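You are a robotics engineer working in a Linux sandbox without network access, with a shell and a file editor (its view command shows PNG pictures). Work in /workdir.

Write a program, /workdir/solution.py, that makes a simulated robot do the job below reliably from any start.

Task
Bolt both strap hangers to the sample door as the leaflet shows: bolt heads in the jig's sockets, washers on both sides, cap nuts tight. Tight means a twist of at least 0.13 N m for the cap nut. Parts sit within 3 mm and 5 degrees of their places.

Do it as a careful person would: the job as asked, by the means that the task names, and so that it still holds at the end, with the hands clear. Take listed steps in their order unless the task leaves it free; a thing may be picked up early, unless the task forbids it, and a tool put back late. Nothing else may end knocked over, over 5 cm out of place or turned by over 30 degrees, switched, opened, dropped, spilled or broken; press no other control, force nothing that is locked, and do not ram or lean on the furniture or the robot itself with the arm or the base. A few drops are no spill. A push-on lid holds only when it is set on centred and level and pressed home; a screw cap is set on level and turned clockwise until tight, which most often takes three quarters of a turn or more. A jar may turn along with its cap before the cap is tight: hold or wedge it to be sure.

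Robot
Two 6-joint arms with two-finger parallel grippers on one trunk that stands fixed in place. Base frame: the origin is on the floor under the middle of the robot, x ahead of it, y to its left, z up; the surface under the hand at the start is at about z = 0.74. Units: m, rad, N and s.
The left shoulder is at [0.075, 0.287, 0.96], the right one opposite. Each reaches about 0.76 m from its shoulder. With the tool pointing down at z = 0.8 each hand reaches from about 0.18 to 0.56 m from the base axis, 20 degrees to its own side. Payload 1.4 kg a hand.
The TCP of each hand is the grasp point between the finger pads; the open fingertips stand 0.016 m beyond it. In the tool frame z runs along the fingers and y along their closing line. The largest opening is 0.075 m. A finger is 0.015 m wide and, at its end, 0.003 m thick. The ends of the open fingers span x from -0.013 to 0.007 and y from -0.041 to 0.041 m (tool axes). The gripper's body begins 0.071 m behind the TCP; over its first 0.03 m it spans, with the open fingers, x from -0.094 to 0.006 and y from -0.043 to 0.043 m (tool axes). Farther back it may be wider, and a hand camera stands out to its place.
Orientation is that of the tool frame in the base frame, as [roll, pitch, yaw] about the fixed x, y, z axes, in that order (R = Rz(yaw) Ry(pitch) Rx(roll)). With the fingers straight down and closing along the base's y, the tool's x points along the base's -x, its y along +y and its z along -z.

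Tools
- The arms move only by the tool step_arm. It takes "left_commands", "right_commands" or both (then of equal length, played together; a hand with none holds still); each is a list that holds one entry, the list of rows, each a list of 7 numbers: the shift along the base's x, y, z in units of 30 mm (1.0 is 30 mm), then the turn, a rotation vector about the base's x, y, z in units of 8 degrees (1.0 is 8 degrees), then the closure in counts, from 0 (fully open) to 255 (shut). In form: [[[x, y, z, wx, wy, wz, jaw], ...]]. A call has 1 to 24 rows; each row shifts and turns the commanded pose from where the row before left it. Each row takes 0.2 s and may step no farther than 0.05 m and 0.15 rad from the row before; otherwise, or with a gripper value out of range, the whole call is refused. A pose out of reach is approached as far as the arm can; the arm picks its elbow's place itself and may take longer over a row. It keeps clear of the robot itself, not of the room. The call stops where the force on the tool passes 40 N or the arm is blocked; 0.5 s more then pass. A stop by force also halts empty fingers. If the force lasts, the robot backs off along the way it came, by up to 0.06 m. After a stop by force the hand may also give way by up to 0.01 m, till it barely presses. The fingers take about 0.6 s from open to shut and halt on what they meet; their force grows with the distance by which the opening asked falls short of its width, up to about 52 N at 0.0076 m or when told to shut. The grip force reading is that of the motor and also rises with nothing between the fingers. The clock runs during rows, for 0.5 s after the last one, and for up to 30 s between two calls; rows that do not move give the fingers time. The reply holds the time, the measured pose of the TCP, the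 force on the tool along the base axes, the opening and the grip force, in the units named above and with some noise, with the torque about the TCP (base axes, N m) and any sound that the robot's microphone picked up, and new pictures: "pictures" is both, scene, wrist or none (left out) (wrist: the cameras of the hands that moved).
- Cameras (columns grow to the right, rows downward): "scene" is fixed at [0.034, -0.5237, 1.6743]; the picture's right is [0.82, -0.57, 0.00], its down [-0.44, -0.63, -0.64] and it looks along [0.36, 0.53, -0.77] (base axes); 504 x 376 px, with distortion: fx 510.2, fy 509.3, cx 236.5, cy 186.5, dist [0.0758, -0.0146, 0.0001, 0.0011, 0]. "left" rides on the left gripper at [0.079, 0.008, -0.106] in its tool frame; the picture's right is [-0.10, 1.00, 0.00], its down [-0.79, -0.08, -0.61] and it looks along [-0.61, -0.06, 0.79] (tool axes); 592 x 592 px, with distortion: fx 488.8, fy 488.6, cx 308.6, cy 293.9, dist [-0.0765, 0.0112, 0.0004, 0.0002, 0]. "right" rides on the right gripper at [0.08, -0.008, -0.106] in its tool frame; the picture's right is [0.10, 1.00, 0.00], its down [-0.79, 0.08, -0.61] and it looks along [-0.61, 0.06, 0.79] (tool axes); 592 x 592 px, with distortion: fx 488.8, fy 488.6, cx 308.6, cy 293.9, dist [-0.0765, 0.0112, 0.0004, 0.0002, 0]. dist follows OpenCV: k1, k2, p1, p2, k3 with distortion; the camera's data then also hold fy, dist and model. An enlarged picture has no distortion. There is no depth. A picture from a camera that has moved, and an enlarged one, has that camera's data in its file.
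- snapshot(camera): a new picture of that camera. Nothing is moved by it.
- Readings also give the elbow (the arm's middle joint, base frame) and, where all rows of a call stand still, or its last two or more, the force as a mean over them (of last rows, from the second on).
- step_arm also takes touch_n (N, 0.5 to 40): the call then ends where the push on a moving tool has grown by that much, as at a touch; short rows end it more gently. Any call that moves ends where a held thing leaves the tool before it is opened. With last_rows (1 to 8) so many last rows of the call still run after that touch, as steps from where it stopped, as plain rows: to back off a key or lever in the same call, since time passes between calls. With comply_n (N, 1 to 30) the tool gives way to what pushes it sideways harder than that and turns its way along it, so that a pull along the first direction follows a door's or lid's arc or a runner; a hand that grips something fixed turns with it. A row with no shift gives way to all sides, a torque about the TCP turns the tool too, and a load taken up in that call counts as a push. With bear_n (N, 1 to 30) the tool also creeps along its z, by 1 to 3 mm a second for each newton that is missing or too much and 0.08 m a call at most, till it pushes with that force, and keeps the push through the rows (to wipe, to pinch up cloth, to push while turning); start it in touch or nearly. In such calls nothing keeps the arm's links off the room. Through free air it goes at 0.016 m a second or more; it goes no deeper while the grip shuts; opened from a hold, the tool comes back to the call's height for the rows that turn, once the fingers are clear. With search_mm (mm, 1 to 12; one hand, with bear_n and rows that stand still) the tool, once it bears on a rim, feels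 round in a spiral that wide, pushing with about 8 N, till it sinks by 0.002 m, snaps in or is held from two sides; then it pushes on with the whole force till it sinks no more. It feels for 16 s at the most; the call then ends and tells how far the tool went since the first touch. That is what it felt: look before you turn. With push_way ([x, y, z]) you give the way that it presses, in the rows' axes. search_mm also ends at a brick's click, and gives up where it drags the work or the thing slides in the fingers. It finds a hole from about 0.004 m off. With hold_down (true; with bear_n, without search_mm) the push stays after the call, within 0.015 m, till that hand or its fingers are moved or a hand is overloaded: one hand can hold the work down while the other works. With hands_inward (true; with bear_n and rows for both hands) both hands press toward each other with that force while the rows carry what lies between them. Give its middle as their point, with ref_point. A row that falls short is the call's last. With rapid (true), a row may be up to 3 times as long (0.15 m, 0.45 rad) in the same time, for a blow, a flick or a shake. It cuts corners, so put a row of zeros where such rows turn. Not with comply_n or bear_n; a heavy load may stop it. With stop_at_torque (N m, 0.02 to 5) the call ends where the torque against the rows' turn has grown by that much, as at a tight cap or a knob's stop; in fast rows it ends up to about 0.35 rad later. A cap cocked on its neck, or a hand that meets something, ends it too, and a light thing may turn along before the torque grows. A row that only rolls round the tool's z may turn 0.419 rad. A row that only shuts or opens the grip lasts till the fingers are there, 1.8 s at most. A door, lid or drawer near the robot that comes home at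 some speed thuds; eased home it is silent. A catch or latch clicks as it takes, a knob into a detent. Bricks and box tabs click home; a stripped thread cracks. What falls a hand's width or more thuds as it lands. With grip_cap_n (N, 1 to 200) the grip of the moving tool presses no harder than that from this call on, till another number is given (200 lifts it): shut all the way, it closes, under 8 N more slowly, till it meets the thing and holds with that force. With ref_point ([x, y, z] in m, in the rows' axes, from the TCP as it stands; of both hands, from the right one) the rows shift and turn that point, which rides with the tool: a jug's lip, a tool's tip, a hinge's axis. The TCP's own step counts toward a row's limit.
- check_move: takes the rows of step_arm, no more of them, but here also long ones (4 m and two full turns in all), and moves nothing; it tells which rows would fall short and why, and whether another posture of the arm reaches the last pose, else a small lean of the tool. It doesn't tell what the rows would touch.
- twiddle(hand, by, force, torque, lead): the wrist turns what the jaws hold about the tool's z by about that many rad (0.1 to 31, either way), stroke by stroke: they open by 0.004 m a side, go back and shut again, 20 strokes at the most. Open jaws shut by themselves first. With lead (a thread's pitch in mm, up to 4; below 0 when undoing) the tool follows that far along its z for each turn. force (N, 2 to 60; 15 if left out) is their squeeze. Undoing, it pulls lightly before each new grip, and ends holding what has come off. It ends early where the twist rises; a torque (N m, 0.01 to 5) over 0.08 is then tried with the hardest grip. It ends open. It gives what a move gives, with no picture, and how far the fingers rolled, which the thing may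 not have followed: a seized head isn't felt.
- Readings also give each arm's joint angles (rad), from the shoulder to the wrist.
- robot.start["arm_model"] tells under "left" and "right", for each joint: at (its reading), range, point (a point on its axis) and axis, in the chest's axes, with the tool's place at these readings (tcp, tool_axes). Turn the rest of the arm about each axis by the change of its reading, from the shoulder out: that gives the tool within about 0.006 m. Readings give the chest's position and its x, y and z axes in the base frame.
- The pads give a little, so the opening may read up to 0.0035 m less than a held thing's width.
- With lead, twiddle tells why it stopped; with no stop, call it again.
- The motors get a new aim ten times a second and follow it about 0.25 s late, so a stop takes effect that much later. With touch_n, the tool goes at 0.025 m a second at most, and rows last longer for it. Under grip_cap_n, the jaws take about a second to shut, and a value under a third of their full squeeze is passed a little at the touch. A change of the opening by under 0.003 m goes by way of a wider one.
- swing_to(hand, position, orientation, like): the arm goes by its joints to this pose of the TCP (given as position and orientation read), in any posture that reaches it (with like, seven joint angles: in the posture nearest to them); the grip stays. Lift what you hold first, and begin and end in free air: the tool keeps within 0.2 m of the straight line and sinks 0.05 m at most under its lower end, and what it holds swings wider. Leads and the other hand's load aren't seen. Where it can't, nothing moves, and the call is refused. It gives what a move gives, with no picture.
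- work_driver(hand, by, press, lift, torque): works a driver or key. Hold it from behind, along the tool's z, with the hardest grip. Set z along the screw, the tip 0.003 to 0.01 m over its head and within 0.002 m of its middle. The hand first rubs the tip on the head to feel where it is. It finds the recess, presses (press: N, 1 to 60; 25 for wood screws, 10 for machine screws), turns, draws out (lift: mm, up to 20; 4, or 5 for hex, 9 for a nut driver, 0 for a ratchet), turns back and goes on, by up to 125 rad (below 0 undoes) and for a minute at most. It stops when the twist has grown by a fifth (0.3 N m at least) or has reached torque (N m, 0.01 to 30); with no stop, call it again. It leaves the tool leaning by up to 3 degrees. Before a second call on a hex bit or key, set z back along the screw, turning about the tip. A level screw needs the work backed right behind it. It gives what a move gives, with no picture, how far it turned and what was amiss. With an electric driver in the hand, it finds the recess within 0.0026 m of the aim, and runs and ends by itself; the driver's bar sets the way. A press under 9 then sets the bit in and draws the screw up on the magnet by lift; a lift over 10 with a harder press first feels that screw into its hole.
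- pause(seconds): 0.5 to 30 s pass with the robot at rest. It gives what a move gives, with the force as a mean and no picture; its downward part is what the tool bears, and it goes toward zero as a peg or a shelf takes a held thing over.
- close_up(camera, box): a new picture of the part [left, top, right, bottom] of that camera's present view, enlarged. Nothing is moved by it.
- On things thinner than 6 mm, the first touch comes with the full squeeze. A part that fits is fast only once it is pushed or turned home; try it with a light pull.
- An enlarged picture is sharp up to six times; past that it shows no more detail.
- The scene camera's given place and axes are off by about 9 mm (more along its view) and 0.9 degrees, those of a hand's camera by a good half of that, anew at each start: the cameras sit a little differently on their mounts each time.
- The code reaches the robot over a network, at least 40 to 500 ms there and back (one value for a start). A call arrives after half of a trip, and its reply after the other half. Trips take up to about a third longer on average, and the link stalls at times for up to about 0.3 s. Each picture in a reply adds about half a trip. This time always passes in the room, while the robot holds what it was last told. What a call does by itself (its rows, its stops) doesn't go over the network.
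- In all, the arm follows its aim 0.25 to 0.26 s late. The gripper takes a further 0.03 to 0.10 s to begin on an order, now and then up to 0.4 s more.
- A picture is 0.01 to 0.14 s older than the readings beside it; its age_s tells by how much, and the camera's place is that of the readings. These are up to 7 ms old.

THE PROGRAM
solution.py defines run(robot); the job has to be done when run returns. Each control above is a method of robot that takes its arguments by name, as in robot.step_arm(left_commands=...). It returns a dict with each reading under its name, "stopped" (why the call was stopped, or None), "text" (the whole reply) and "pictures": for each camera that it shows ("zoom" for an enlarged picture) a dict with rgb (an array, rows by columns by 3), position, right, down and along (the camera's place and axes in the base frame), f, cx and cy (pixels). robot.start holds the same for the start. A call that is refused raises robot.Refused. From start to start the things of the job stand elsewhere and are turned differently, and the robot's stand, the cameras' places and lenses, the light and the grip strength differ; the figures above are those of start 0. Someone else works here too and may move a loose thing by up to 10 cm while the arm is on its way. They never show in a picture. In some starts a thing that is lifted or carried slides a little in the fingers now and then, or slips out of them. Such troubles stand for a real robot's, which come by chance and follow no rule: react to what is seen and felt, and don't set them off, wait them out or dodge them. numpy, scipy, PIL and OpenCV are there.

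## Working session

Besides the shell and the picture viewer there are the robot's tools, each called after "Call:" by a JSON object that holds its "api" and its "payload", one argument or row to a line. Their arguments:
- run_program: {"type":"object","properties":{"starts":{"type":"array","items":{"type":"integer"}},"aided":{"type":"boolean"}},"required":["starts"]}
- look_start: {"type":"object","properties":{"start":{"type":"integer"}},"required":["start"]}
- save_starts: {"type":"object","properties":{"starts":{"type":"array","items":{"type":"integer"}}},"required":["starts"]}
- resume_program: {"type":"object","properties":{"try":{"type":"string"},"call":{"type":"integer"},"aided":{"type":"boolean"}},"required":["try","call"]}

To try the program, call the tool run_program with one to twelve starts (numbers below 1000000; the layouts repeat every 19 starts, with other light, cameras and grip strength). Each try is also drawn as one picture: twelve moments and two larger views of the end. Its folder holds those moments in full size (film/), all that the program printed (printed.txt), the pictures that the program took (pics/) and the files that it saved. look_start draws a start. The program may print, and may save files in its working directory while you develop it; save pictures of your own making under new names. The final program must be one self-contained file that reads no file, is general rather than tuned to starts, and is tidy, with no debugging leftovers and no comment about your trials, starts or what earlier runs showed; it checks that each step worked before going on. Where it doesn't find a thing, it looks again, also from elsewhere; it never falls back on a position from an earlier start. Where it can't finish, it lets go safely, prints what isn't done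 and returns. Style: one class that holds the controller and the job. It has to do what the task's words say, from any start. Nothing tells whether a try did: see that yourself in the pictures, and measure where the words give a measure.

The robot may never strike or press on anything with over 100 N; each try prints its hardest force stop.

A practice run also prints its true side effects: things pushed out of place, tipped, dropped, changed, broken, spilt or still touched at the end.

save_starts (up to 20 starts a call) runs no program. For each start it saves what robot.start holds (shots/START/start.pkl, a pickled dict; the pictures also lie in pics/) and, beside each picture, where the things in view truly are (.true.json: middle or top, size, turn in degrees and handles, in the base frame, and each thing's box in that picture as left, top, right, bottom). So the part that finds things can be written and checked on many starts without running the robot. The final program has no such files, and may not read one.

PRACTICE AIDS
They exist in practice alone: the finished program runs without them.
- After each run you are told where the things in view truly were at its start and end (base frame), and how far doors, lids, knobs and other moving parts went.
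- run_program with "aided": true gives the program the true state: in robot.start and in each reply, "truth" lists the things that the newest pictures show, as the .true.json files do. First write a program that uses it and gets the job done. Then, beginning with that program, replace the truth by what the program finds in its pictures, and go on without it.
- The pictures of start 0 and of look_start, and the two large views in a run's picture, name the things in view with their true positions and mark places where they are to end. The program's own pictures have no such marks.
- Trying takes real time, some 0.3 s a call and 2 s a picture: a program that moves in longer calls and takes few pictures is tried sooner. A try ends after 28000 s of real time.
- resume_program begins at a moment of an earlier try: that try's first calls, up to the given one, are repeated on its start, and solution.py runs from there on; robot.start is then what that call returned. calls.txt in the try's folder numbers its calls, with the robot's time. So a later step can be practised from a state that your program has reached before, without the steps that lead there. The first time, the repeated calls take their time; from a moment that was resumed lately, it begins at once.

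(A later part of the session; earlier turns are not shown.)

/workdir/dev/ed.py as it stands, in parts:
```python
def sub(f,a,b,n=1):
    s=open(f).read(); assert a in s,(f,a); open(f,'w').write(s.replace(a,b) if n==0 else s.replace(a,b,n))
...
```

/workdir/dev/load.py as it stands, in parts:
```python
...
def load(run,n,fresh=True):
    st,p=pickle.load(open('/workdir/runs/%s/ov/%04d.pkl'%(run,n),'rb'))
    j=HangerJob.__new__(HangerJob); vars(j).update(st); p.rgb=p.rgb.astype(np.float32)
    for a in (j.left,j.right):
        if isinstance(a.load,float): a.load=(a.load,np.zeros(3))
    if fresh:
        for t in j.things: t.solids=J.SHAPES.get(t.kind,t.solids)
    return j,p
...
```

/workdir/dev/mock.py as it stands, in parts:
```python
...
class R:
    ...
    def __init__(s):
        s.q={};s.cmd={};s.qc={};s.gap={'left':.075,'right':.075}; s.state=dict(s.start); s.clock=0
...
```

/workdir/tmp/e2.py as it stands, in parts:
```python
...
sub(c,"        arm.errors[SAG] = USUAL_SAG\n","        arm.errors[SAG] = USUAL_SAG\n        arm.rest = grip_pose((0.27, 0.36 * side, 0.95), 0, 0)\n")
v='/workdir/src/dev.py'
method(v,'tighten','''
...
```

```bash
cd /workdir && cat src/dev.py src/scenario.py build.sh
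```

```text
import os, pickle, time, traceback
cv2.setNumThreads(1)
np.set_printoptions(precision=2, suppress=True, linewidth=200)
try:
    import threadpoolctl; threadpoolctl.threadpool_limits(1)
except Exception:
    pass


def overlay(picture, drawn, s=1.5):
    im = cv2.resize((255 * (np.clip(picture.rgb, 0, 255) / 255) ** 0.65).astype(np.uint8)[:, :, ::-1], None, fx=s, fy=s, interpolation=cv2.INTER_CUBIC)
    for marks, weights in drawn:
        for p, w in zip(marks.pixels, weights):
            cv2.circle(im, tuple(np.round(((p + .5) * s - .5) * 16).astype(int).tolist()), 22, (0, 255, 0) if w > .5 else (0, 0, 255), -1, cv2.LINE_AA, 4)
    return im if picture.camera.holder is None else im[::-1, ::-1]


class Dev(HangerJob):
    quiet = False

    def __init__(self, robot):
        self.calls, self.clock, self.moves, self.shown, self.truth = 0, 0.0, [], None, []
        os.makedirs('ov', exist_ok=True); self.usual = set()
        super().__init__(robot)

    def note(self, *a):
        with open('log.txt', 'a') as f:
            print('%d %.0fs' % (self.calls, self.clock), *a, file=f)

    def __getstate__(self):
        return {k: v for k, v in vars(self).items() if k not in ('robot', 'moves', 'shown', 'reply')}

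    def checkpoint(self, name):
        pickle.dump(self.__getstate__(), open('ck_%s.pkl' % name, 'wb')); self.note('CHECKPOINT', name)
        pickle.dump(self.moves, open('moves.pkl', 'wb'))

    def flush(self):
        if self.shown is not None:
            p = self.shown
            drawn = []
            sc = self.scene(p.camera, [t for t in self.things if t.solids and t.pose is not None and (t.holder is None or t.holder is p.camera.holder or t.kind not in ('finger',))])
            m = outline(p, sc)
            if len(m.owner):
                o, st = edge_candidates(p, m, 4)
                drawn = [(m, ((np.abs(o) < np.maximum(1.5, 0.2 * m.scale)[:, None]) & (st > .3)).any(1))]
            cv2.imwrite('ov/%04d.jpg' % p.number, overlay(p, drawn))
            self.note('  pic', p.number, p.camera.kind, 'f%.0f' % p.focal[0], ' '.join(p.results))
            self.shown = None

    def photograph(self, camera, point=None, width=None):
        self.flush()
        p = super().photograph(camera, point, width)
        self.calls += 1
        p.number, p.results = self.calls, []
        rgb, p.rgb = p.rgb, np.clip(p.rgb + .5, 0, 255).astype(np.uint8)
        pickle.dump((self.__getstate__(), p), open('ov/%04d.pkl' % p.number, 'wb'))
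        p.rgb = rgb
        self.shown = p
        return p

    def match(self, picture, group, *a, **k):
        before = inverse(self.where(picture.camera)) @ self.where(group[0]) if group else None
        picture.weights = np.zeros(1)
        share = super().match(picture, group, *a, **k)
        text = '%s:%.2f' % (group[0].kind if group else '-', picture.weights.mean())
        if len(group) == 1 and share:
            text += str(difference(inverse(self.where(picture.camera)) @ self.where(group[0]), before)[:3].round(4) / MM).replace(' ', ',').replace(',,', ',')
        if not share:
            text += '(no)'
        picture.results.append(text)
        return share

    def play(self, arm, aims, openings=None, steps=None, **options):
        self.flush()
        before = arm.joints
        self.calls += (len(aims) + 23) // 24
        kind = traceback.extract_stack(limit=2)[0].name
        try:
            reply = super().play(arm, aims, openings, steps, **options)
        except RuntimeError:
            self.note('TEXT', kind, len(aims), (aims[-1] - arm.joints) / MRAD, self.reply['text'].replace('\n', ' | ')[:1500])
            raise
        self.clock = reply['clock']
        self.moves.append(dict(call=self.calls, arm=arm.name, kind=kind, before=before, aims=np.array(aims), after=arm.joints, load=arm.load,
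                               path=np.array(self.last_path) if kind == 'follow' else None, turns=getattr(self, 'turns', None), gap=arm.gap,
                               force=reply[arm.name + '_wrist_force'], torque=reply[arm.name + '_torque'], grip=reply[arm.name + '_finger_force']))
        extra = [l for l in reply['text'].split('\n') if not l.startswith(('clock', 'left', 'right', 'chest')) and l not in self.usual]
        if self.calls < 5: self.usual.update(extra)
        if kind == 'follow':
            self.note('  move', arm.name, len(aims), 'miss mrad', (arm.joints - self.last_path[-1]) / MRAD, 'mm', difference(chain(arm.base, arm.joints)[0], chain(arm.base, self.last_path[-1])[0])[:3] / MM, *extra)
        elif kind == 'pulse':
            self.note('  pulse', np.round(self.turns / MRAD, 1), '->', np.round((arm.joints - before) / MRAD, 1), *extra)
        else:
            self.note(' ', kind, np.round((arm.joints - before) / MRAD, 1), 'gap %.1f' % (arm.gap / MM), 'grip', reply[arm.name + '_finger_force'], *extra)
        return reply

    def swing(self, arm, goal):
        self.flush(); self.calls += 1
        r = super().swing(arm, goal)
        self.note('swing', arm.name, difference(chain(arm.base, arm.joints)[0], goal) / MM, r['stopped'])
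        return r

    def pulse(self, arm, turns):
        self.turns = turns
        super().pulse(arm, turns)

    def trim(self, arm, on_tool, goal, tolerance, *a, **k):
        first = difference(goal, self.tool(arm) @ on_tool) / spread(1, 1, 1, 1)
        n = super().trim(arm, on_tool, goal, tolerance, *a, **k)
        self.note(' trim', n, np.round(first, 1), '->', np.round(difference(goal, self.tool(arm) @ on_tool) / spread(1, 1, 1, 1), 1))
        return n

    def lower(self, arm, depth, *a, **k):
        z = self.tool(arm)[2, 3]
        super().lower(arm, depth, *a, **k)
        self.note(' lower %.1f got %.1f' % (depth / MM, (z - self.tool(arm)[2, 3]) / MM))

    def pick(self, arm, part, *a, **k):
        super().pick(arm, part, *a, **k)
        self.note(' in hand', part.pose[:3, 3] / MM, 'tilt %.1f' % (tilt_of(self.where(part)) / DEG))

    def tighten(self, arm, nut, grip, most):
        """Steps of 3 degrees with a fixed aim; tells whether the limit was reached."""
        self.photograph(arm.camera, self.grip_point(nut), .1)
        self.set_jaws(arm, self.final_opening)
        T, p, done = nut.pose, self.grip_point(nut), False
        for k in range(1, int(most / (3 * DEG)) + 1):
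            r = self.follow(arm, [T @ flat(yaw=-3 * (k - .5) * DEG) @ grip, T @ flat(yaw=-3 * k * DEG) @ grip], stop_at_torque=5)
            lag = self.friction(arm, self.last_path[-1])[0] - self.friction(arm, arm.joints)[0]
            w = np.linalg.solve(jacobian(self.true_chain(arm, arm.joints)[1], p).T, STIFFNESS * lag)
            turned = yaw_of(inverse(T) @ self.tool(arm) @ inverse(grip))
            self.note('TIGHT', 3 * k, 'turned %.1f' % (turned / DEG), 'lag', (lag / MRAD).round(), 'wrench', w, r[arm.name + '_torque'], 'gap %.1f' % (arm.gap / MM), r[arm.name + '_finger_force'], r['stopped'])
            done = w[5] < -self.limit or bool(r['stopped'])
            if done: break
        self.assume(nut, T @ flat(yaw=turned), np.zeros(6), nut)
        self.photograph(arm.camera, self.grip_point(nut), .1)
        return done

    def report(self):
        for t in [self.jig, self.board, self.door, *self.hangers]:
            self.note(t.kind, None if t.pose is None else (self.where(t)[:3, 3] / MM, round(yaw_of(self.where(t)) / DEG, 1)))
        for arm in (self.left, self.right):
            self.note(arm.name, 'offset', arm.errors[OFFSET] / MRAD, 'sag', arm.errors[SAG] / MRAD, 'base', arm.errors[BASE] / MM, 'mount', difference(arm.camera.pose, arm.camera.mount) / MM)


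def run(robot):
    start = int(os.getcwd().rstrip('/').split('start')[-1].split('_')[0])
    job = Dev(robot)
    t0 = time.time()
    space = dict(globals())
    exec(open('/workdir/src/scenario.py').read(), space)
    try:
        space['scenario'](job, start)
    except Exception:
        job.note('FAILED', traceback.format_exc()); print(traceback.format_exc()[-100:])
    job.flush(); job.report(); job.checkpoint('end')
    print('calls', job.calls, 'clock', job.clock, 'real %.0f' % (time.time() - t0), 'cpu %.0f' % time.process_time())
def scenario(job, start):
    job.survey(); job.flush(); job.report()
    bad = set()
    for step, (kind, places) in enumerate(STEPS):
        for i, place in enumerate(places):
            if step > 3 and np.sign(place[1, 3]) in bad: continue
            k = (i + start) % 4
            job.stepwise, job.stop, job.limit, job.final_opening = [(1, .2, .8, .013), (0, .2, .8, .013), (0, .3, .8, .013), (0, .2, 3, 0)][k]
            arm, part = job.assign(kind, place)
            try:
                job.persist(arm, part)
            except LookupError as e:
                job.note('GAVE UP', e)
                if step < 3: return
                if step == 3: bad.add(np.sign(place[1, 3]))
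                for a in (job.left, job.right):
                    job.park(a); job.set_jaws(a, .075); a.held, a.load = None, NO_LOAD
                part.pose = part.holder = None
        job.checkpoint('step%d' % step)
    job.park(job.left); job.park(job.right)
#!/bin/bash
# build.sh [final]
cd /workdir
python - "$1" <<'P'
import sys,re
parts=[open('src/'+n).read().strip('\n') for n in ('a_geo.py','b_model.py','c_control.py','d_job.py')]
s=parts[0]+'\n\n\n'+parts[1]+'\n\n\n'+parts[2]+'\n\n'+parts[3]+'\n'
if sys.argv[1]=='final':
    s=''.join(l for l in s.splitlines(True) if '# DEV' not in l)
else:
    s+='\n\n'+open('src/dev.py').read()
    open('dev/job.py','w').write(s)
open('solution.py','w').write(s)
compile(s,'solution.py','exec'); print(len(s.splitlines()),'lines')
P
```

```bash
cd /workdir && cat dev/mock.py; sed -n '/FETCH/,/GAVE UP/p' tmp/m_start11/log.txt | head -70 | cut -c1-200
```

```text
# crude smoke test: draws the job's own belief; arms have a plain dead band
import sys,os,json,shutil; sys.path.insert(0,'/workdir/dev')
from job import *
import job as J
st=int(sys.argv[1])
d='/workdir/tmp/m_start%d'%st; shutil.rmtree(d,ignore_errors=True); os.makedirs(d); os.chdir(d)
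class R:
    class Refused(Exception): pass
    start=pickle.load(open(f'/workdir/shots/{st%38}/start.pkl','rb'))
    def __init__(s):
        s.q={};s.cmd={};s.qc={};s.gap={'left':.075,'right':.075}; s.state=dict(s.start); s.clock=0
    def bind(s,j):
        s.j=j
        for a in (j.left,j.right): s.q[a.name]=a.joints.copy(); s.qc[a.name]=a.joints.copy(); s.cmd[a.name]=a.aim.copy()
        T=json.load(open(f'/workdir/shots/{st%19}/pics/000_scene.true.json'))['things']
        A=np.array([(x,y) for y in COLUMNS for x in (85,25,-30)]+[(-85,72)])*MM; B=np.array([t['centre'][:2] for t in T[3:16]])
        a,b=A-A.mean(0),B-B.mean(0); yaw=np.arctan2((a[:,0]*b[:,1]-a[:,1]*b[:,0]).sum(),(a*b).sum())
        Tb=flat(*B.mean(0),.74,yaw)@flat(*-A.mean(0))
        s.W=[(j.jig,flat(.563,.056,.74)),(j.door,flat(*T[0]['centre'][:2],.74,(T[0]['yaw']+90)*DEG)),(j.board,Tb)]+[(p,Tb@at) for p,at in j.riders(j.board)]
        s.H=[flat(*T[k]['centre'][:2],.762,(T[k]['yaw']+90)*DEG)@flat(-.044) for k in (1,2)]
    def step_arm(s,left_commands=None,right_commands=None,rapid=False,**k):
        for n,c in (('left',left_commands),('right',right_commands)):
            if c is None: continue
            a=getattr(s.j,n); assert 1<=len(c[0])<=24
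            for row in c[0]:
                v=np.array(row[:6])*np.repeat([.03,8*DEG],3); f=3 if rapid else 1
                assert norm(v[:3])<=.05*f and norm(v[3:])<=.15*f and 0<=row[6]<=255,row
                s.cmd[n]=advanced(s.cmd[n],v); s.clock+=.2
                for _ in range(8): s.qc[n]=s.qc[n]+joint_step(*chain(a.base,s.qc[n]),s.cmd[n])
                rest,lead=s.j.friction(a,s.q[n]); e=s.qc[n]-rest
                s.q[n]=s.q[n]+np.sign(e)*(np.maximum(np.abs(e)-lead-PULSE_START,0)*PULSE_GAIN if len(c[0])==2 else np.maximum(np.abs(e)-lead,0))
            g=.075*(1-row[6]/255); tip=apply(s.j.tool(a),FINGERTIP)
            for t in s.j.things:
                if t.kind in GRIP_WIDTHS and t.pose is not None and (norm(s.j.grip_point(t)-tip)<.008 or t.holder is a): g=max(g,GRIP_WIDTHS[t.kind]-.001)
            T=chain(a.base,s.q[n])[0]; ang=s.q[n]*[-a.side,1,1,1,-a.side,-a.side]+[0,0,0,0,np.pi/2,0]
            s.state.update({n+'_position':T[:3,3],n+'_orientation':Rotation.from_matrix(T[:3,:3]).as_euler('xyz'),n+'_joint angles':np.insert(ang,2,0),n+'_finger_gap':max(g,.003)})
        s.clock+=.7; s.state['clock']=s.clock
        return dict(s.state)
    def swing_to(s,hand,position,orientation,like=None):
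        a=getattr(s.j,hand); s.cmd[hand]=pose(position,Rotation.from_euler('xyz',orientation).as_matrix())
        for _ in range(30): s.qc[hand]=s.qc[hand]+joint_step(*chain(a.base,s.qc[hand]),s.cmd[hand])
        s.q[hand]=s.qc[hand].copy()
        return s.step_arm(**{hand+'_commands':[[[0]*6+[255*(1-a.opening/.075)]]]})
    def draw(s,name,box):
        j=s.j; cam=[t for t in j.things if t.kind==name][0]; L=cam.lens; W,H=L.size; s.clock+=.3
        z=W/(box[2]-box[0]) if box else 1; c=(L.centre+.5-(box[:2] if box else 0))*z
        k=2; p=Record(focal=L.focal[0]*z/k*np.ones(2),centre=c/k-.5)
        V=inverse(j.where(cam)); sc=j.scene(cam)+[Record(solids=t.solids,pose=V@T,up=UP) for t,T in s.W if t.pose is None]
        if any(h.pose is None for h in j.hangers): sc+=[Record(solids=SHAPES['hanger'],pose=V@T,up=UP) for T in s.H]
        px=np.stack(np.meshgrid(np.arange(W//k),np.arange(H//k)),-1).reshape(-1,2)
        rgb=cv2.resize(cast(sc,rays_through(p,px))[1].reshape(H//k,W//k,3),None,fx=k,fy=k).astype(np.uint8)
        C=chain(cam.holder.base,s.q[name])[0]@cam.mount if cam.holder else cam.mount
        return dict(rgb=rgb,f=L.focal[0]*z,cx=c[0],cy=c[1],position=C[:3,3],right=C[:3,0],down=C[:3,1],along=C[:3,2])
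    def snapshot(s,camera): return {'pictures':{camera:s.draw(camera,None)}}
    def close_up(s,camera,box): return {'pictures':{'zoom':s.draw(camera,box)}}
r=R(); init=Dev.__init__
def hooked(self,robot): init(self,robot); r.bind(self)
Dev.__init__=hooked
low=Dev.lower; Dev.lower=lambda s,a,d: low(s,a,d) if d>0 else None
run(r)
265 387s FETCH [684.78 369.56 761.99] -15 10 -5.0 1.536923360063347
265 387s   pic 265 scene f1294 table:0.86 door:0.83[-0.,,0.,-0.1]
266 392s   move right 17 miss mrad [-0.   -0.   -0.    0.12  0.04  0.  ] mm [-0.03  0.    0.01]
268 399s   move left 29 miss mrad [ 0.11  0.11 -0.   -0.01  0.11  0.04] mm [-0.03  0.04 -0.06]
269 399s   pic 269 left f489 finger:0.89 table:0.86 hanger:0.88[-0.1,-0.1,0.3]
270 402s   move left 7 miss mrad [-0.17  0.09 -0.03  0.    0.   -0.  ] mm [ 0.01 -0.11 -0.04]
271 402s  trim 0 [-0.   0.2  0.1  0.  -0.   0. ] -> [-0.   0.2  0.1  0.  -0.   0. ]
271 402s   pic 271 left f489 finger:0.89 table:0.86 hanger:0.88[,0.,-0.1,-0.1]
272 402s   pic 272 left f489 finger:0.88 table:0.86 hanger:0.88[,0.,-0.,-0.]
273 404s   move left 8 miss mrad [-0.   0.1 -0.1  0.  -0.  -0. ] mm [ 0.01  0.   -0.02]
274 404s  trim 0 [ 0.5 -2.9  0.  -0.   0.  -0.3] -> [ 0.5 -2.9  0.  -0.   0.  -0.3]
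274 404s   pic 274 left f489 finger:0.89 table:0.85 hanger:0.88[-0.,-0.,-0.1]
275 407s   set_jaws [-0.   0.   0.  16.4 -0.  -0. ] gap 31.2 grip 0.1
276 407s   pic 276 left f489 
277 413s   move left 23 miss mrad [ 0.   -0.    0.03  0.45  0.13 -0.  ] mm [-0.05 -0.04 -0.06]
278 413s   pic 278 left f489 
279 415s   move left 7 miss mrad [-0.    0.    0.   -0.23 -0.1   0.  ] mm [0.03 0.02 0.03]
280 417s   set_jaws [ 0.  0.  0. -1. -0. -0.] gap 31.2 grip 0.1
281 418s   move left 5 miss mrad [-0.    0.03 -0.   -0.   -0.01  0.01] mm [-0.   -0.   -0.01]
282 418s   pic 282 left f489 
283 422s   move left 12 miss mrad [ 0.   -0.    0.07  0.    0.01  0.  ] mm [-0.02 -0.01 -0.01]
285 428s   move left 26 miss mrad [-0. -0.  0. -0.  0. -0.] mm [ 0. -0. -0.]
286 428s   pic 286 left f489 finger:0.86 table:0.87
287 431s   move left 7 miss mrad [-0.    0.1  -0.    0.   -0.01 -0.  ] mm [ 0.    0.   -0.03]
288 431s   pic 288 left f489 finger:0.88 table:0.86
289 434s   move left 9 miss mrad [-0.    0.11 -0.    0.    0.01 -0.  ] mm [ 0.   -0.   -0.03]
290 434s   pic 290 left f489 finger:0.89 table:0.87
291 436s   move left 7 miss mrad [-0.    0.    0.    0.03  0.   -0.  ] mm [-0.01 -0.   -0.  ]
292 436s   pic 292 left f489 finger:0.85 table:0.87
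293 439s   move left 9 miss mrad [-0.    0.48 -0.    0.03  0.   -0.  ] mm [ 0.01  0.   -0.17]
294 439s GAVE UP a hanger is not to be found
297 445s FETCH [765.93 345.94 762.  ] -16 7 -5.0 0.9423923522572228
299 452s   move left 28 miss mrad [ 0.09  0.07 -0.   -0.    0.1   0.03] mm [-0.02  0.04 -0.04]
300 452s   pic 300 left f489 finger:0.87 table:0.00(no) hanger:0.85[0.2,1.4,0.1]
301 454s   move left 7 miss mrad [-0.    0.08 -0.05  0.    0.09 -0.  ] mm [-0.01 -0.02 -0.04]
302 454s  trim 0 [-0.7 -0.4  0.1  0.  -0.1 -0. ] -> [-0.7 -0.4  0.1  0.  -0.1 -0. ]
302 454s   pic 302 left f489 finger:0.86 table:0.00(no) hanger:0.85[,0.2,0.8,-0.3]
303 454s   pic 303 left f489 finger:0.86 table:0.00(no) hanger:0.84[,0.1,0.4,-0.3]
304 457s   move left 8 miss mrad [ 0.    0.09 -0.1   0.   -0.   -0.  ] mm [ 0.01  0.   -0.02]
305 457s  trim 0 [-0.1 -0.5  0.1  0.  -0.1  0. ] -> [-0.1 -0.5  0.1  0.  -0.1  0. ]
305 457s   pic 305 left f489 finger:0.89 table:0.00(no) hanger:0.84[,0.1,0.3,-0.1]
306 460s   set_jaws [ 0.   0.  -0.  16.8  0.  -0. ] gap 31.2 grip 0.1
307 460s   pic 307 left f489 
309 467s   move left 29 miss mrad [ 0.   -0.    0.02 -0.01  0.08  0.  ] mm [-0.01 -0.01  0.  ]
310 467s   pic 310 left f489 
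311 470s   move left 7 miss mrad [-0.    0.    0.   -0.23 -0.09  0.  ] mm [0.02 0.02 0.03]
312 471s   set_jaws [ 0.  0.  0. -1. -0.  0.] gap 31.2 grip 0.1
313 473s   move left 5 miss mrad [-0.    0.03 -0.   -0.   -0.01 -0.01] mm [-0.   -0.   -0.01]
314 473s   pic 314 left f489 
315 476s   move left 12 miss mrad [ 0.   -0.    0.07  0.    0.01  0.  ] mm [-0.02 -0.01 -0.01]
317 483s   move left 26 miss mrad [-0. -0.  0. -0.  0. -0.] mm [ 0. -0. -0.]
318 483s   pic 318 left f489 finger:0.82 table:0.88
319 485s   move left 7 miss mrad [-0.    0.11 -0.    0.   -0.01 -0.  ] mm [ 0.    0.   -0.03]
320 485s   pic 320 left f489 finger:0.87 table:0.88 hanger:0.11(no) hanger:0.06(no) hanger:0.31(no) hanger:0.05(no)
321 488s   move left 9 miss mrad [-0.    0.11 -0.    0.    0.01 -0.  ] mm [ 0.   -0.   -0.03]
322 488s   pic 322 left f489 finger:0.88 table:0.89
323 491s   move left 8 miss mrad [-0.    0.    0.    0.02  0.   -0.  ] mm [-0.01 -0.   -0.  ]
324 491s   pic 324 left f489 finger:0.83 table:0.88
325 493s   move left 9 miss mrad [-0.    0.48 -0.    0.03  0.   -0.  ] mm [ 0.01  0.   -0.17]
326 493s GAVE UP a hanger is not to be found
```

```bash
cd /workdir && du -sh runs/* | sort -h | tail -30; du -sh tmp; rm -rf tmp/m_start*; ./build.sh
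```

```text
16M	runs/010_start2
16M	runs/011_start1
16M	runs/011_start2
16M	runs/011_start3
16M	runs/012_start0
16M	runs/012_start12
16M	runs/012_start2
16M	runs/013_start0
16M	runs/013_start1
16M	runs/013_start12
16M	runs/013_start2
16M	runs/014_start0
16M	runs/014_start12
16M	runs/014_start2
16M	runs/014_start5
16M	runs/016_start0
16M	runs/016_start12
16M	runs/016_start3
315M	runs/015_start3
653M	runs/015_start12
690M	runs/015_start2
1.5G	runs/015_start0
1.9G	runs/016_start1
2.2G	runs/015_start1
2.3G	runs/016_start25
2.4G	runs/016_start21
2.5G	runs/016_start20
2.7G	runs/016_start22
3.7G	runs/016_start24
4.0G	runs/016_start23
6.8G	tmp
1715 lines
```

```bash
cd /workdir && du -sh runs/016_start23/*; du -sh tmp/* | sort -h | tail -8; rm -rf runs/015_*/ov runs/015_*/pics runs/016_*/pics; df -h . | tail -1
```

```text
28K	runs/016_start23/calls.txt
12M	runs/016_start23/ck_bolts.pkl
12M	runs/016_start23/ck_door.pkl
12M	runs/016_start23/ck_end.pkl
12M	runs/016_start23/ck_washers.pkl
2.6M	runs/016_start23/film
1.2M	runs/016_start23/film.png
120K	runs/016_start23/log.txt
536K	runs/016_start23/moves.pkl
3.9G	runs/016_start23/ov
4.0K	runs/016_start23/printed.txt
80K	runs/016_start23/solution.py
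2.0M	tmp/sc0.png
2.0M	tmp/sc1.png
2.0M	tmp/sc2.png
2.8M	tmp/leaf.png
2.9M	tmp/parts.png
3.2M	tmp/a.png
5.4M	tmp/rows.pkl
601M	tmp/t
/dev/vda        252G   22G   60G  28% /
```

```bash
cd /workdir && cat dev/load.py dev/ov.py dev/ed.py; ls runs/016_start0; ls runs/014_start0/ runs/014_start0/pics 2>/dev/null | head -30; ls -d runs/*/pics | head; ls runs/016_start23/ov | wc -l
```

```text
import sys,glob; sys.path.insert(0,'/workdir/dev')
from job import *
import job as J
from sheet import sheet
def load(run,n,fresh=True):
    st,p=pickle.load(open('/workdir/runs/%s/ov/%04d.pkl'%(run,n),'rb'))
    j=HangerJob.__new__(HangerJob); vars(j).update(st); p.rgb=p.rgb.astype(np.float32)
    for a in (j.left,j.right):
        if isinstance(a.load,float): a.load=(a.load,np.zeros(3))
    if fresh:
        for t in j.things: t.solids=J.SHAPES.get(t.kind,t.solids)
    return j,p
def show(j,p,things,s=1.5):
    m=outline(p,j.scene(p.camera,things))
    if not len(m.owner): return overlay(p,[],s)
    o,st=edge_candidates(p,m,4)
    return overlay(p,[(m,((np.abs(o)<np.maximum(1.5,0.2*m.scale)[:,None])&(st>.3)).any(1))],s)
def crop(j,p,im,point,half,s):
    u=project(p,apply(inverse(j.where(p.camera)),point))
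    if p.camera.holder: u=p.size-1-u
    return cv2.getRectSubPix(np.ascontiguousarray(im),(2*half,2*half),tuple(((u+.5)*s-.5).round()))
import sys,glob,cv2; sys.path.insert(0,'/workdir/dev')
from sheet import sheet
# ov.py dir n w numbers...   (dir:number allowed)
d=sys.argv[1]; n=int(sys.argv[2]); w=int(sys.argv[3]); ims=[]; lab=[]
for a in sys.argv[4:]:
    if ':' in a:
        st,a=a.split(':'); d=d.split('_start')[0]+'_start'+st
    if '-' in a:
        lo,hi=map(int,a.split('-')); fs=[f for f in sorted(glob.glob(d+'/ov/*.jpg')) if lo<=int(f[-8:-4])<=hi]
    else: fs=['%s/ov/%04d.jpg'%(d,int(a))]
    ims+=[cv2.imread(f) for f in fs]; lab+=[d.split('start')[-1]+':'+f[-8:-4] for f in fs]
sheet(ims,n,w,'/workdir/tmp/a.png',lab)
def sub(f,a,b,n=1):
    s=open(f).read(); assert a in s,(f,a); open(f,'w').write(s.replace(a,b) if n==0 else s.replace(a,b,n))
def method(f,name,text):
    """replace method/function `name` (up to the next def/decorator/section comment at the same indent)"""
    import re
    s=open(f).read(); m=re.search(r'^( *)(@staticmethod\n *)?def %s\('%name,s,re.M); assert m,name
    ind=m.group(1); e=re.compile(r'^(%s|)(def |@|# ---|class |[A-Z_]+ = )'%ind,re.M).search(s,m.end())
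    end=e.start() if e else len(s); old=s[m.start():end]; tail=old[len(old.rstrip('\n')):]
    open(f,'w').write(s[:m.start()]+(text.strip('\n')+tail if text else '')+s[end:])
a='/workdir/src/a_geo.py'; b='/workdir/src/b_model.py'; c='/workdir/src/c_control.py'; d='/workdir/src/d_job.py'
calls.txt
ck_end.pkl
film
film.png
log.txt
moves.pkl
printed.txt
solution.py
runs/014_start0/:
calls.txt
ck_end.pkl
film
film.png
log.txt
moves.pkl
printed.txt
solution.py
634ls: cannot access 'runs/*/pics': No such file or directory
```

```bash
cd /workdir && python - <<'P'
import sys; sys.path.insert(0,'dev')
from ed import *
v='/workdir/src/dev.py'
sub(v,"""        super().__init__(robot)

    def note""","""        super().__init__(robot)
        for c in (self.left.camera, self.right.camera, self.overview): c.lens.rgb = None

    def note""")
sub(v,"rgb, p.rgb = p.rgb, np.clip(p.rgb + .5, 0, 255).astype(np.uint8)","rgb, p.rgb = p.rgb, cv2.imencode('.png', np.clip(p.rgb + .5, 0, 255).astype(np.uint8))[1]")
sub('/workdir/dev/load.py',"p.rgb=p.rgb.astype(np.float32)","p.rgb=(p.rgb if p.rgb.ndim==3 else cv2.imdecode(p.rgb,1)).astype(np.float32)")
P
./build.sh; rm -rf tmp/t runs/016_start2[1235]/ov; df -h . | tail -1; timeout 60 python dev/mock.py 3; ls -la tmp/m_start3/ov | head -6; tail -3 tmp/m_start3/log.txt; rm -rf tmp/m_start3
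```

```text
1716 lines
/dev/vda        252G   11G   71G  13% /
total 94156
drwxr-xr-x 2 agent agent    4096 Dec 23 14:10 .
drwxr-xr-x 3 agent agent    4096 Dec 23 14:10 ..
-rw-r--r-- 1 agent agent   61581 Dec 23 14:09 0004.jpg
-rw-r--r-- 1 agent agent 1250639 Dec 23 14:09 0004.pkl
-rw-r--r-- 1 agent agent   77415 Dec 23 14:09 0006.jpg
164 249s   move right 13 miss mrad [ 0.21  0.08  0.   -0.    0.05  0.2 ] mm [-0.04  0.09 -0.03]
165 249s   pic 165 right f695 finger:0.89 table:0.88 washer:0.89[0.,0.,0.]
166 251s   move right 5 miss mrad [ 0.    0.11  0.   -0.17 -0.   -0.  ] mm [ 0.02  0.01 -0.05]
```

Call:
{"api": "run_program", "payload": {
  "starts": [38,39,40,41,42,43,49,50]
}}

```text
start 38: the program ran to its end; ended at 2586 s after 1379 calls; force stops 0; side effects: none; picture: runs/017_start38/film.png
truly, at the start (base frame, m): sample door middle [0.398, 0.349, 0.77], turned -89.0 degrees; strap hanger middle [0.697, 0.378, 0.756], turned 1.0 degrees; strap hanger middle [0.782, 0.379, 0.756], turned 1.0 degrees; door bolt middle [0.578, -0.137, 0.77], turned -77.0 degrees; black washer middle [0.519, -0.146, 0.762], turned -81.0 degrees; black washer middle [0.465, -0.155, 0.762], turned -81.0 degrees; door bolt middle [0.586, -0.184, 0.77], turned -90.0 degrees; black washer middle [0.527, -0.194, 0.762], turned -81.0 degrees; black washer middle [0.472, -0.203, 0.762], turned -81.0 degrees; door bolt middle [0.594, -0.232, 0.77], turned -67.0 degrees; black washer middle [0.534, -0.241, 0.762], turned -81.0 degrees; black washer middle [0.48, -0.25, 0.762], turned -81.0 degrees; door bolt middle [0.601, -0.279, 0.77], turned -83.0 degrees; black washer middle [0.542, -0.289, 0.762], turned -81.0 degrees; black washer middle [0.487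, -0.297, 0.762], turned -81.0 degrees; cap nut middle [0.411, -0.164, 0.762], turned -81.0 degrees
truly, at the end (base frame, m): sample door middle [0.5, 0.045, 0.795], turned -80.0 degrees; strap hanger middle [0.604, -0.038, 0.783], turned -80.0 degrees; strap hanger middle [0.568, 0.159, 0.784], turned -80.0 degrees; black washer middle [0.496, 0.146, 0.799], turned -30.0 degrees; black washer middle [0.555, 0.157, 0.797], turned -30.0 degrees; black washer middle [0.591, -0.04, 0.796], turned -53.0 degrees; black washer middle [0.532, -0.051, 0.798], turned -57.0 degrees; cap nut middle [0.556, 0.157, 0.808], turned 34.0 degrees; cap nut middle [0.497, 0.147, 0.811], turned 134.0 degrees; cap nut middle [0.533, -0.051, 0.81], turned 86.0 degrees; cap nut middle [0.592, -0.04, 0.807], turned 60.0 degrees; bolt board middle [0.506, -0.222, 0.752], turned -81.0 degrees; leaflet middle [0.809, -0.048, 0.873], turned -94.0 degrees; middle plank middle [0.538, -0.379, 0.747], turned -90.0 degrees; rest batten middle [0.741, 0.3, 0.751], turned -89.0 degrees; knob plank middle [0.542, -0.452, 0.747], turned -91.0 degrees
ped in row 10 (left hand): the held thing left the tool; the commanded pose is now the measured one

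calls 1379 clock 2583.0 real 4500 cpu 264

start 39: the program ran to its end; ended at 2906 s after 1553 calls; force stops 0; side effects: none; picture: runs/017_start39/film.png
truly, at the start (base frame, m): sample door middle [0.406, 0.348, 0.77], turned -103.0 degrees; strap hanger middle [0.68, 0.39, 0.756], turned -4.0 degrees; strap hanger middle [0.764, 0.384, 0.756], turned -4.0 degrees; door bolt middle [0.565, -0.111, 0.77], turned -76.0 degrees; black washer middle [0.506, -0.122, 0.762], turned -80.0 degrees; black washer middle [0.452, -0.131, 0.762], turned -80.0 degrees; door bolt middle [0.573, -0.159, 0.77], turned -89.0 degrees; black washer middle [0.514, -0.169, 0.762], turned -80.0 degrees; black washer middle [0.46, -0.178, 0.762], turned -80.0 degrees; door bolt middle [0.582, -0.206, 0.77], turned -66.0 degrees; black washer middle [0.522, -0.216, 0.762], turned -80.0 degrees; black washer middle [0.468, -0.226, 0.762], turned -80.0 degrees; door bolt middle [0.59, -0.253, 0.77], turned -82.0 degrees; black washer middle [0.531, -0.264, 0.762], turned -80.0 degrees; black washer middle [0.476, -0.273, 0.762], turned -80.0 degrees; cap nut middle [0.398, -0.141, 0.762], turned -80.0 degrees
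truly, at the end (base frame, m): sample door middle [0.518, 0.054, 0.789], turned -90.0 degrees; strap hanger middle [0.607, -0.045, 0.78], turned -90.0 degrees; strap hanger middle [0.606, 0.154, 0.783], turned -91.0 degrees; door bolt middle [0.533, 0.155, 0.784], turned -38.0 degrees; black washer middle [0.534, 0.155, 0.795], turned 11.0 degrees; black washer middle [0.594, 0.154, 0.795], turned -116.0 degrees; black washer middle [0.593, -0.046, 0.791], turned -66.0 degrees; black washer middle [0.533, -0.045, 0.791], turned -64.0 degrees; cap nut middle [0.593, 0.154, 0.806], turned -26.0 degrees; cap nut middle [0.533, 0.154, 0.806], turned 12.0 degrees; cap nut middle [0.533, -0.046, 0.803], turned 73.0 degrees; cap nut middle [0.593, -0.046, 0.803], turned 59.0 degrees; middle plank middle [0.538, -0.379, 0.747], turned -90.0 degrees; bolt board middle [0.494, -0.197, 0.752], turned -80.0 degrees; knob plank middle [0.542, -0.452, 0.747], turned -91.0 degrees; edge plank middle [0.538, -0.525, 0.747], turned -89.0 degrees
calls 1553 clock 2905.8 real 5965 cpu 277

start 40: the program ran to its end; ended at 2517 s after 1267 calls; force stops 0; side effects: none; picture: runs/017_start40/film.png
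truly, at the start (base frame, m): sample door middle [0.446, 0.341, 0.77], turned -97.0 degrees; strap hanger middle [0.711, 0.419, 0.756], turned 3.0 degrees; strap hanger middle [0.795, 0.424, 0.756], turned 3.0 degrees; door bolt middle [0.495, -0.124, 0.77], turned -77.0 degrees; black washer middle [0.436, -0.133, 0.762], turned -81.0 degrees; black washer middle [0.382, -0.142, 0.762], turned -81.0 degrees; door bolt middle [0.503, -0.171, 0.77], turned -90.0 degrees; black washer middle [0.444, -0.181, 0.762], turned -81.0 degrees; black washer middle [0.39, -0.19, 0.762], turned -81.0 degrees; door bolt middle [0.511, -0.218, 0.77], turned -67.0 degrees; black washer middle [0.452, -0.228, 0.762], turned -81.0 degrees; black washer middle [0.397, -0.237, 0.762], turned -81.0 degrees; door bolt middle [0.519, -0.266, 0.77], turned -83.0 degrees; black washer middle [0.46, -0.276, 0.762], turned -81.0 degrees; black washer middle [0.405, -0.285, 0.762], turned -81.0 degrees; cap nut middle [0.328, -0.151, 0.762], turned -81.0 degrees
truly, at the end (base frame, m): sample door middle [0.518, 0.055, 0.787], turned -90.0 degrees; strap hanger middle [0.607, -0.045, 0.779], turned -89.0 degrees; strap hanger middle [0.607, 0.155, 0.779], turned -90.0 degrees; door bolt middle [0.533, 0.155, 0.78], turned -39.0 degrees; black washer middle [0.533, 0.155, 0.791], turned -43.0 degrees; black washer middle [0.593, 0.155, 0.791], turned -42.0 degrees; black washer middle [0.593, -0.045, 0.791], turned -67.0 degrees; black washer middle [0.532, -0.045, 0.791], turned -62.0 degrees; cap nut middle [0.593, 0.155, 0.802], turned 27.0 degrees; cap nut middle [0.533, 0.155, 0.802], turned 9.0 degrees; cap nut middle [0.533, -0.045, 0.802], turned 67.0 degrees; cap nut middle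 [0.593, -0.045, 0.802], turned 64.0 degrees; bolt board middle [0.423, -0.208, 0.752], turned -81.0 degrees; middle plank middle [0.538, -0.379, 0.747], turned -90.0 degrees; knob plank middle [0.542, -0.452, 0.747], turned -91.0 degrees; edge plank middle [0.538, -0.525, 0.747], turned -89.0 degrees
calls 1267 clock 2516.8 real 4025 cpu 226

start 41: the program ran to its end; ended at 2330 s after 1214 calls; force stops 0; side effects: none; picture: runs/017_start41/film.png
truly, at the start (base frame, m): sample door middle [0.503, 0.385, 0.77], turned -85.0 degrees; strap hanger middle [0.675, 0.391, 0.756], turned 7.0 degrees; strap hanger middle [0.759, 0.401, 0.756], turned 7.0 degrees; door bolt middle [0.604, -0.142, 0.77], turned -84.0 degrees; black washer middle [0.544, -0.144, 0.762], turned -88.0 degrees; black washer middle [0.489, -0.145, 0.762], turned -88.0 degrees; door bolt middle [0.605, -0.19, 0.77], turned -97.0 degrees; black washer middle [0.545, -0.192, 0.762], turned -88.0 degrees; black washer middle [0.49, -0.193, 0.762], turned -88.0 degrees; door bolt middle [0.607, -0.238, 0.77], turned -74.0 degrees; black washer middle [0.547, -0.24, 0.762], turned -88.0 degrees; black washer middle [0.492, -0.241, 0.762], turned -88.0 degrees; door bolt middle [0.608, -0.286, 0.77], turned -90.0 degrees; black washer middle [0.548, -0.288, 0.762], turned -88.0 degrees; black washer middle [0.493, -0.289, 0.762], turned -88.0 degrees; cap nut middle [0.434, -0.147, 0.762], turned -88.0 degrees
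truly, at the end (base frame, m): sample door middle [0.51, 0.059, 0.79], turned -94.0 degrees; strap hanger middle [0.591, -0.047, 0.786], turned -95.0 degrees; strap hanger middle [0.606, 0.153, 0.78], turned -93.0 degrees; door bolt middle [0.593, 0.153, 0.78], turned -30.0 degrees; black washer middle [0.592, 0.153, 0.792], turned -41.0 degrees; door bolt middle [0.533, 0.157, 0.78], turned -29.0 degrees; black washer middle [0.532, 0.158, 0.792], turned -47.0 degrees; black washer middle [0.577, -0.045, 0.798], turned -73.0 degrees; black washer middle [0.517, -0.042, 0.797], turned -69.0 degrees; cap nut middle [0.434, -0.147, 0.762], turned -88.0 degrees; cap nut middle [0.435, -0.195, 0.762], turned -71.0 degrees; cap nut middle [0.517, -0.041, 0.809], turned 56.0 degrees; cap nut middle [0.577, -0.045, 0.809], turned 71.0 degrees; bolt board middle [0.521, -0.216, 0.752], turned -88.0 degrees; middle plank middle [0.538, -0.379, 0.747], turned -90.0 degrees; leaflet middle [0.809, 0.043, 0.873], turned -92.0 degrees
ped in row 9 (right hand): the held thing left the tool; the commanded pose is now the measured one

calls 1214 clock 2326.9 real 3890 cpu 274

start 42: the program ran to its end; ended at 1864 s after 999 calls; force stops 0; side effects: none; picture: runs/017_start42/film.png
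truly, at the start (base frame, m): sample door middle [0.529, 0.354, 0.77], turned -92.0 degrees; strap hanger middle [0.702, 0.385, 0.756], turned 12.0 degrees; strap hanger middle [0.785, 0.403, 0.756], turned 12.0 degrees; door bolt middle [0.577, -0.16, 0.77], turned -87.0 degrees; black washer middle [0.517, -0.159, 0.762], turned -91.0 degrees; black washer middle [0.462, -0.158, 0.762], turned -91.0 degrees; door bolt middle [0.576, -0.208, 0.77], turned -100.0 degrees; black washer middle [0.516, -0.207, 0.762], turned -91.0 degrees; black washer middle [0.461, -0.206, 0.762], turned -91.0 degrees; door bolt middle [0.576, -0.256, 0.77], turned -77.0 degrees; black washer middle [0.516, -0.255, 0.762], turned -91.0 degrees; black washer middle [0.461, -0.254, 0.762], turned -91.0 degrees; door bolt middle [0.575, -0.304, 0.77], turned -93.0 degrees; black washer middle [0.515, -0.303, 0.762], turned -91.0 degrees; black washer middle [0.46, -0.302, 0.762], turned -91.0 degrees; cap nut middle [0.407, -0.157, 0.762], turned -91.0 degrees
truly, at the end (base frame, m): sample door middle [0.511, 0.058, 0.79], turned -93.0 degrees; strap hanger middle [0.594, -0.047, 0.786], turned -94.0 degrees; strap hanger middle [0.606, 0.15, 0.781], turned -97.0 degrees; door bolt middle [0.593, 0.153, 0.78], turned -30.0 degrees; black washer middle [0.593, 0.152, 0.793], turned -49.0 degrees; door bolt middle [0.533, 0.157, 0.781], turned -28.0 degrees; black washer middle [0.533, 0.158, 0.794], turned -45.0 degrees; door bolt middle [0.521, -0.043, 0.785], turned -48.0 degrees; black washer middle [0.581, -0.046, 0.798], turned -72.0 degrees; black washer middle [0.509, -0.032, 0.797], turned -67.0 degrees; cap nut middle [0.407, -0.157, 0.762], turned -91.0 degrees; cap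 nut middle [0.406, -0.205, 0.762], turned -74.0 degrees; cap nut middle [0.405, -0.253, 0.762], turned -57.0 degrees; cap nut middle [0.581, -0.046, 0.809], turned 83.0 degrees; bolt board middle [0.491, -0.231, 0.752], turned -91.0 degrees; middle plank middle [0.538, -0.379, 0.747], turned -90.0 degrees
ed in row 10 (right hand): the held thing left the tool; the commanded pose is now the measured one

calls 1000 clock 1860.8 real 2973 cpu 209

start 43: the program ran to its end; ended at 1528 s after 855 calls; force stops 0; side effects: hg hanger1 is still touched; picture: runs/017_start43/film.png
truly, at the start (base frame, m): sample door middle [0.517, 0.341, 0.77], turned -96.0 degrees; strap hanger middle [0.709, 0.389, 0.756], turned -3.0 degrees; strap hanger middle [0.794, 0.386, 0.756], turned -3.0 degrees; door bolt middle [0.546, -0.126, 0.77], turned -81.0 degrees; black washer middle [0.486, -0.131, 0.762], turned -85.0 degrees; black washer middle [0.431, -0.136, 0.762], turned -85.0 degrees; door bolt middle [0.55, -0.174, 0.77], turned -94.0 degrees; black washer middle [0.49, -0.179, 0.762], turned -85.0 degrees; black washer middle [0.435, -0.184, 0.762], turned -85.0 degrees; door bolt middle [0.554, -0.222, 0.77], turned -71.0 degrees; black washer middle [0.494, -0.227, 0.762], turned -85.0 degrees; black washer middle [0.44, -0.232, 0.762], turned -85.0 degrees; door bolt middle [0.558, -0.27, 0.77], turned -87.0 degrees; black washer middle [0.499, -0.275, 0.762], turned -85.0 degrees; black washer middle [0.444, -0.28, 0.762], turned -85.0 degrees; cap nut middle [0.376, -0.141, 0.762], turned -85.0 degrees
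truly, at the end (base frame, m): sample door middle [0.519, 0.055, 0.787], turned -90.0 degrees; strap hanger middle [0.607, -0.046, 0.779], turned -90.0 degrees; strap hanger middle [0.231, 0.357, 0.804], turned -90.0 degrees; door bolt middle [0.593, 0.155, 0.78], turned -30.0 degrees; door bolt middle [0.533, 0.155, 0.78], turned -30.0 degrees; black washer middle [0.49, -0.179, 0.762], turned -85.0 degrees; black washer middle [0.435, -0.184, 0.762], turned -85.0 degrees; door bolt middle [0.533, -0.045, 0.78], turned -38.0 degrees; black washer middle [0.593, -0.044, 0.791], turned -71.0 degrees; black washer middle [0.533, -0.046, 0.791], turned -70.0 degrees; cap nut middle [0.376, -0.141, 0.762], turned -85.0 degrees; cap nut middle [0.38, -0.189, 0.762], turned -68.0 degrees; cap nut middle [0.533, -0.045, 0.802], turned 10.0 degrees; cap nut middle [0.593, -0.045, 0.802], turned 56.0 degrees; bolt board middle [0.467, -0.205, 0.752], turned -85.0 degrees; middle plank middle [0.538, -0.379, 0.747], turned -90.0 degrees
calls 855 clock 1527.6 real 2661 cpu 171

start 49: the program ran to its end; ended at 2962 s after 1335 calls; force stops 0; side effects: none; picture: runs/017_start49/film.png
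truly, at the start (base frame, m): sample door middle [0.494, 0.374, 0.77], turned -96.0 degrees; strap hanger middle [0.695, 0.414, 0.756], turned -16.0 degrees; strap hanger middle [0.777, 0.39, 0.756], turned -16.0 degrees; door bolt middle [0.565, -0.158, 0.77], turned -89.0 degrees; black washer middle [0.505, -0.154, 0.762], turned -93.0 degrees; black washer middle [0.45, -0.151, 0.762], turned -93.0 degrees; door bolt middle [0.563, -0.206, 0.77], turned -102.0 degrees; black washer middle [0.503, -0.202, 0.762], turned -93.0 degrees; black washer middle [0.448, -0.199, 0.762], turned -93.0 degrees; door bolt middle [0.56, -0.253, 0.77], turned -79.0 degrees; black washer middle [0.5, -0.25, 0.762], turned -93.0 degrees; black washer middle [0.445, -0.247, 0.762], turned -93.0 degrees; door bolt middle [0.557, -0.301, 0.77], turned -95.0 degrees; black washer middle [0.497, -0.298, 0.762], turned -93.0 degrees; black washer middle [0.442, -0.295, 0.762], turned -93.0 degrees; cap nut middle [0.396, -0.148, 0.762], turned -93.0 degrees
truly, at the end (base frame, m): sample door middle [0.518, 0.056, 0.787], turned -90.0 degrees; strap hanger middle [0.607, -0.046, 0.779], turned -90.0 degrees; strap hanger middle [0.607, 0.155, 0.779], turned -90.0 degrees; black washer middle [0.593, 0.155, 0.791], turned -41.0 degrees; door bolt middle [0.533, 0.155, 0.78], turned -38.0 degrees; black washer middle [0.532, -0.045, 0.791], turned -92.0 degrees; black washer middle [0.28, -0.358, 0.741], turned -103.0 degrees; black washer middle [0.533, 0.154, 0.791], turned -45.0 degrees; cap nut middle [0.593, 0.155, 0.802], turned 15.0 degrees; cap nut middle [0.533, 0.155, 0.802], turned 21.0 degrees; cap nut middle [0.533, -0.045, 0.802], turned 7.0 degrees; cap nut middle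 [0.593, -0.045, 0.8], turned -117.0 degrees; bolt board middle [0.476, -0.225, 0.752], turned -93.0 degrees; middle plank middle [0.538, -0.379, 0.747], turned -90.0 degrees; knob plank middle [0.542, -0.452, 0.747], turned -91.0 degrees; edge plank middle [0.538, -0.525, 0.747], turned -89.0 degrees
calls 1335 clock 2962.2 real 4796 cpu 248

start 50: the program ran to its end; ended at 2898 s after 1386 calls; force stops 0; side effects: none; picture: runs/017_start50/film.png
truly, at the start (base frame, m): sample door middle [0.451, 0.345, 0.77], turned -97.0 degrees; strap hanger middle [0.728, 0.39, 0.756], turned 23.0 degrees; strap hanger middle [0.806, 0.423, 0.756], turned 23.0 degrees; door bolt middle [0.57, -0.147, 0.77], turned -86.0 degrees; black washer middle [0.51, -0.146, 0.762], turned -90.0 degrees; black washer middle [0.455, -0.146, 0.762], turned -90.0 degrees; door bolt middle [0.57, -0.195, 0.77], turned -99.0 degrees; black washer middle [0.51, -0.194, 0.762], turned -90.0 degrees; black washer middle [0.455, -0.194, 0.762], turned -90.0 degrees; door bolt middle [0.57, -0.243, 0.77], turned -76.0 degrees; black washer middle [0.51, -0.242, 0.762], turned -90.0 degrees; black washer middle [0.455, -0.242, 0.762], turned -90.0 degrees; door bolt middle [0.569, -0.291, 0.77], turned -92.0 degrees; black washer middle [0.509, -0.29, 0.762], turned -90.0 degrees; black washer middle [0.454, -0.29, 0.762], turned -90.0 degrees; cap nut middle [0.4, -0.146, 0.762], turned -90.0 degrees
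truly, at the end (base frame, m): sample door middle [0.518, 0.054, 0.787], turned -90.0 degrees; strap hanger middle [0.607, -0.046, 0.779], turned -90.0 degrees; strap hanger middle [0.607, 0.155, 0.779], turned -90.0 degrees; black washer middle [0.593, 0.155, 0.791], turned -38.0 degrees; door bolt middle [0.533, 0.155, 0.78], turned -37.0 degrees; black washer middle [0.533, 0.155, 0.791], turned -43.0 degrees; black washer middle [0.593, -0.046, 0.791], turned -72.0 degrees; black washer middle [0.533, -0.045, 0.791], turned -72.0 degrees; cap nut middle [0.593, 0.155, 0.802], turned 24.0 degrees; cap nut middle [0.533, 0.155, 0.802], turned 23.0 degrees; cap nut middle [0.533, -0.045, 0.802], turned -6.0 degrees; cap nut middle [0.593, -0.045, 0.802], turned 68.0 degrees; bolt board middle [0.485, -0.218, 0.752], turned -90.0 degrees; middle plank middle [0.538, -0.379, 0.747], turned -90.0 degrees; knob plank middle [0.542, -0.452, 0.747], turned -91.0 degrees; edge plank middle [0.538, -0.525, 0.747], turned -89.0 degrees
calls 1386 clock 2897.4 real 4665 cpu 247
```

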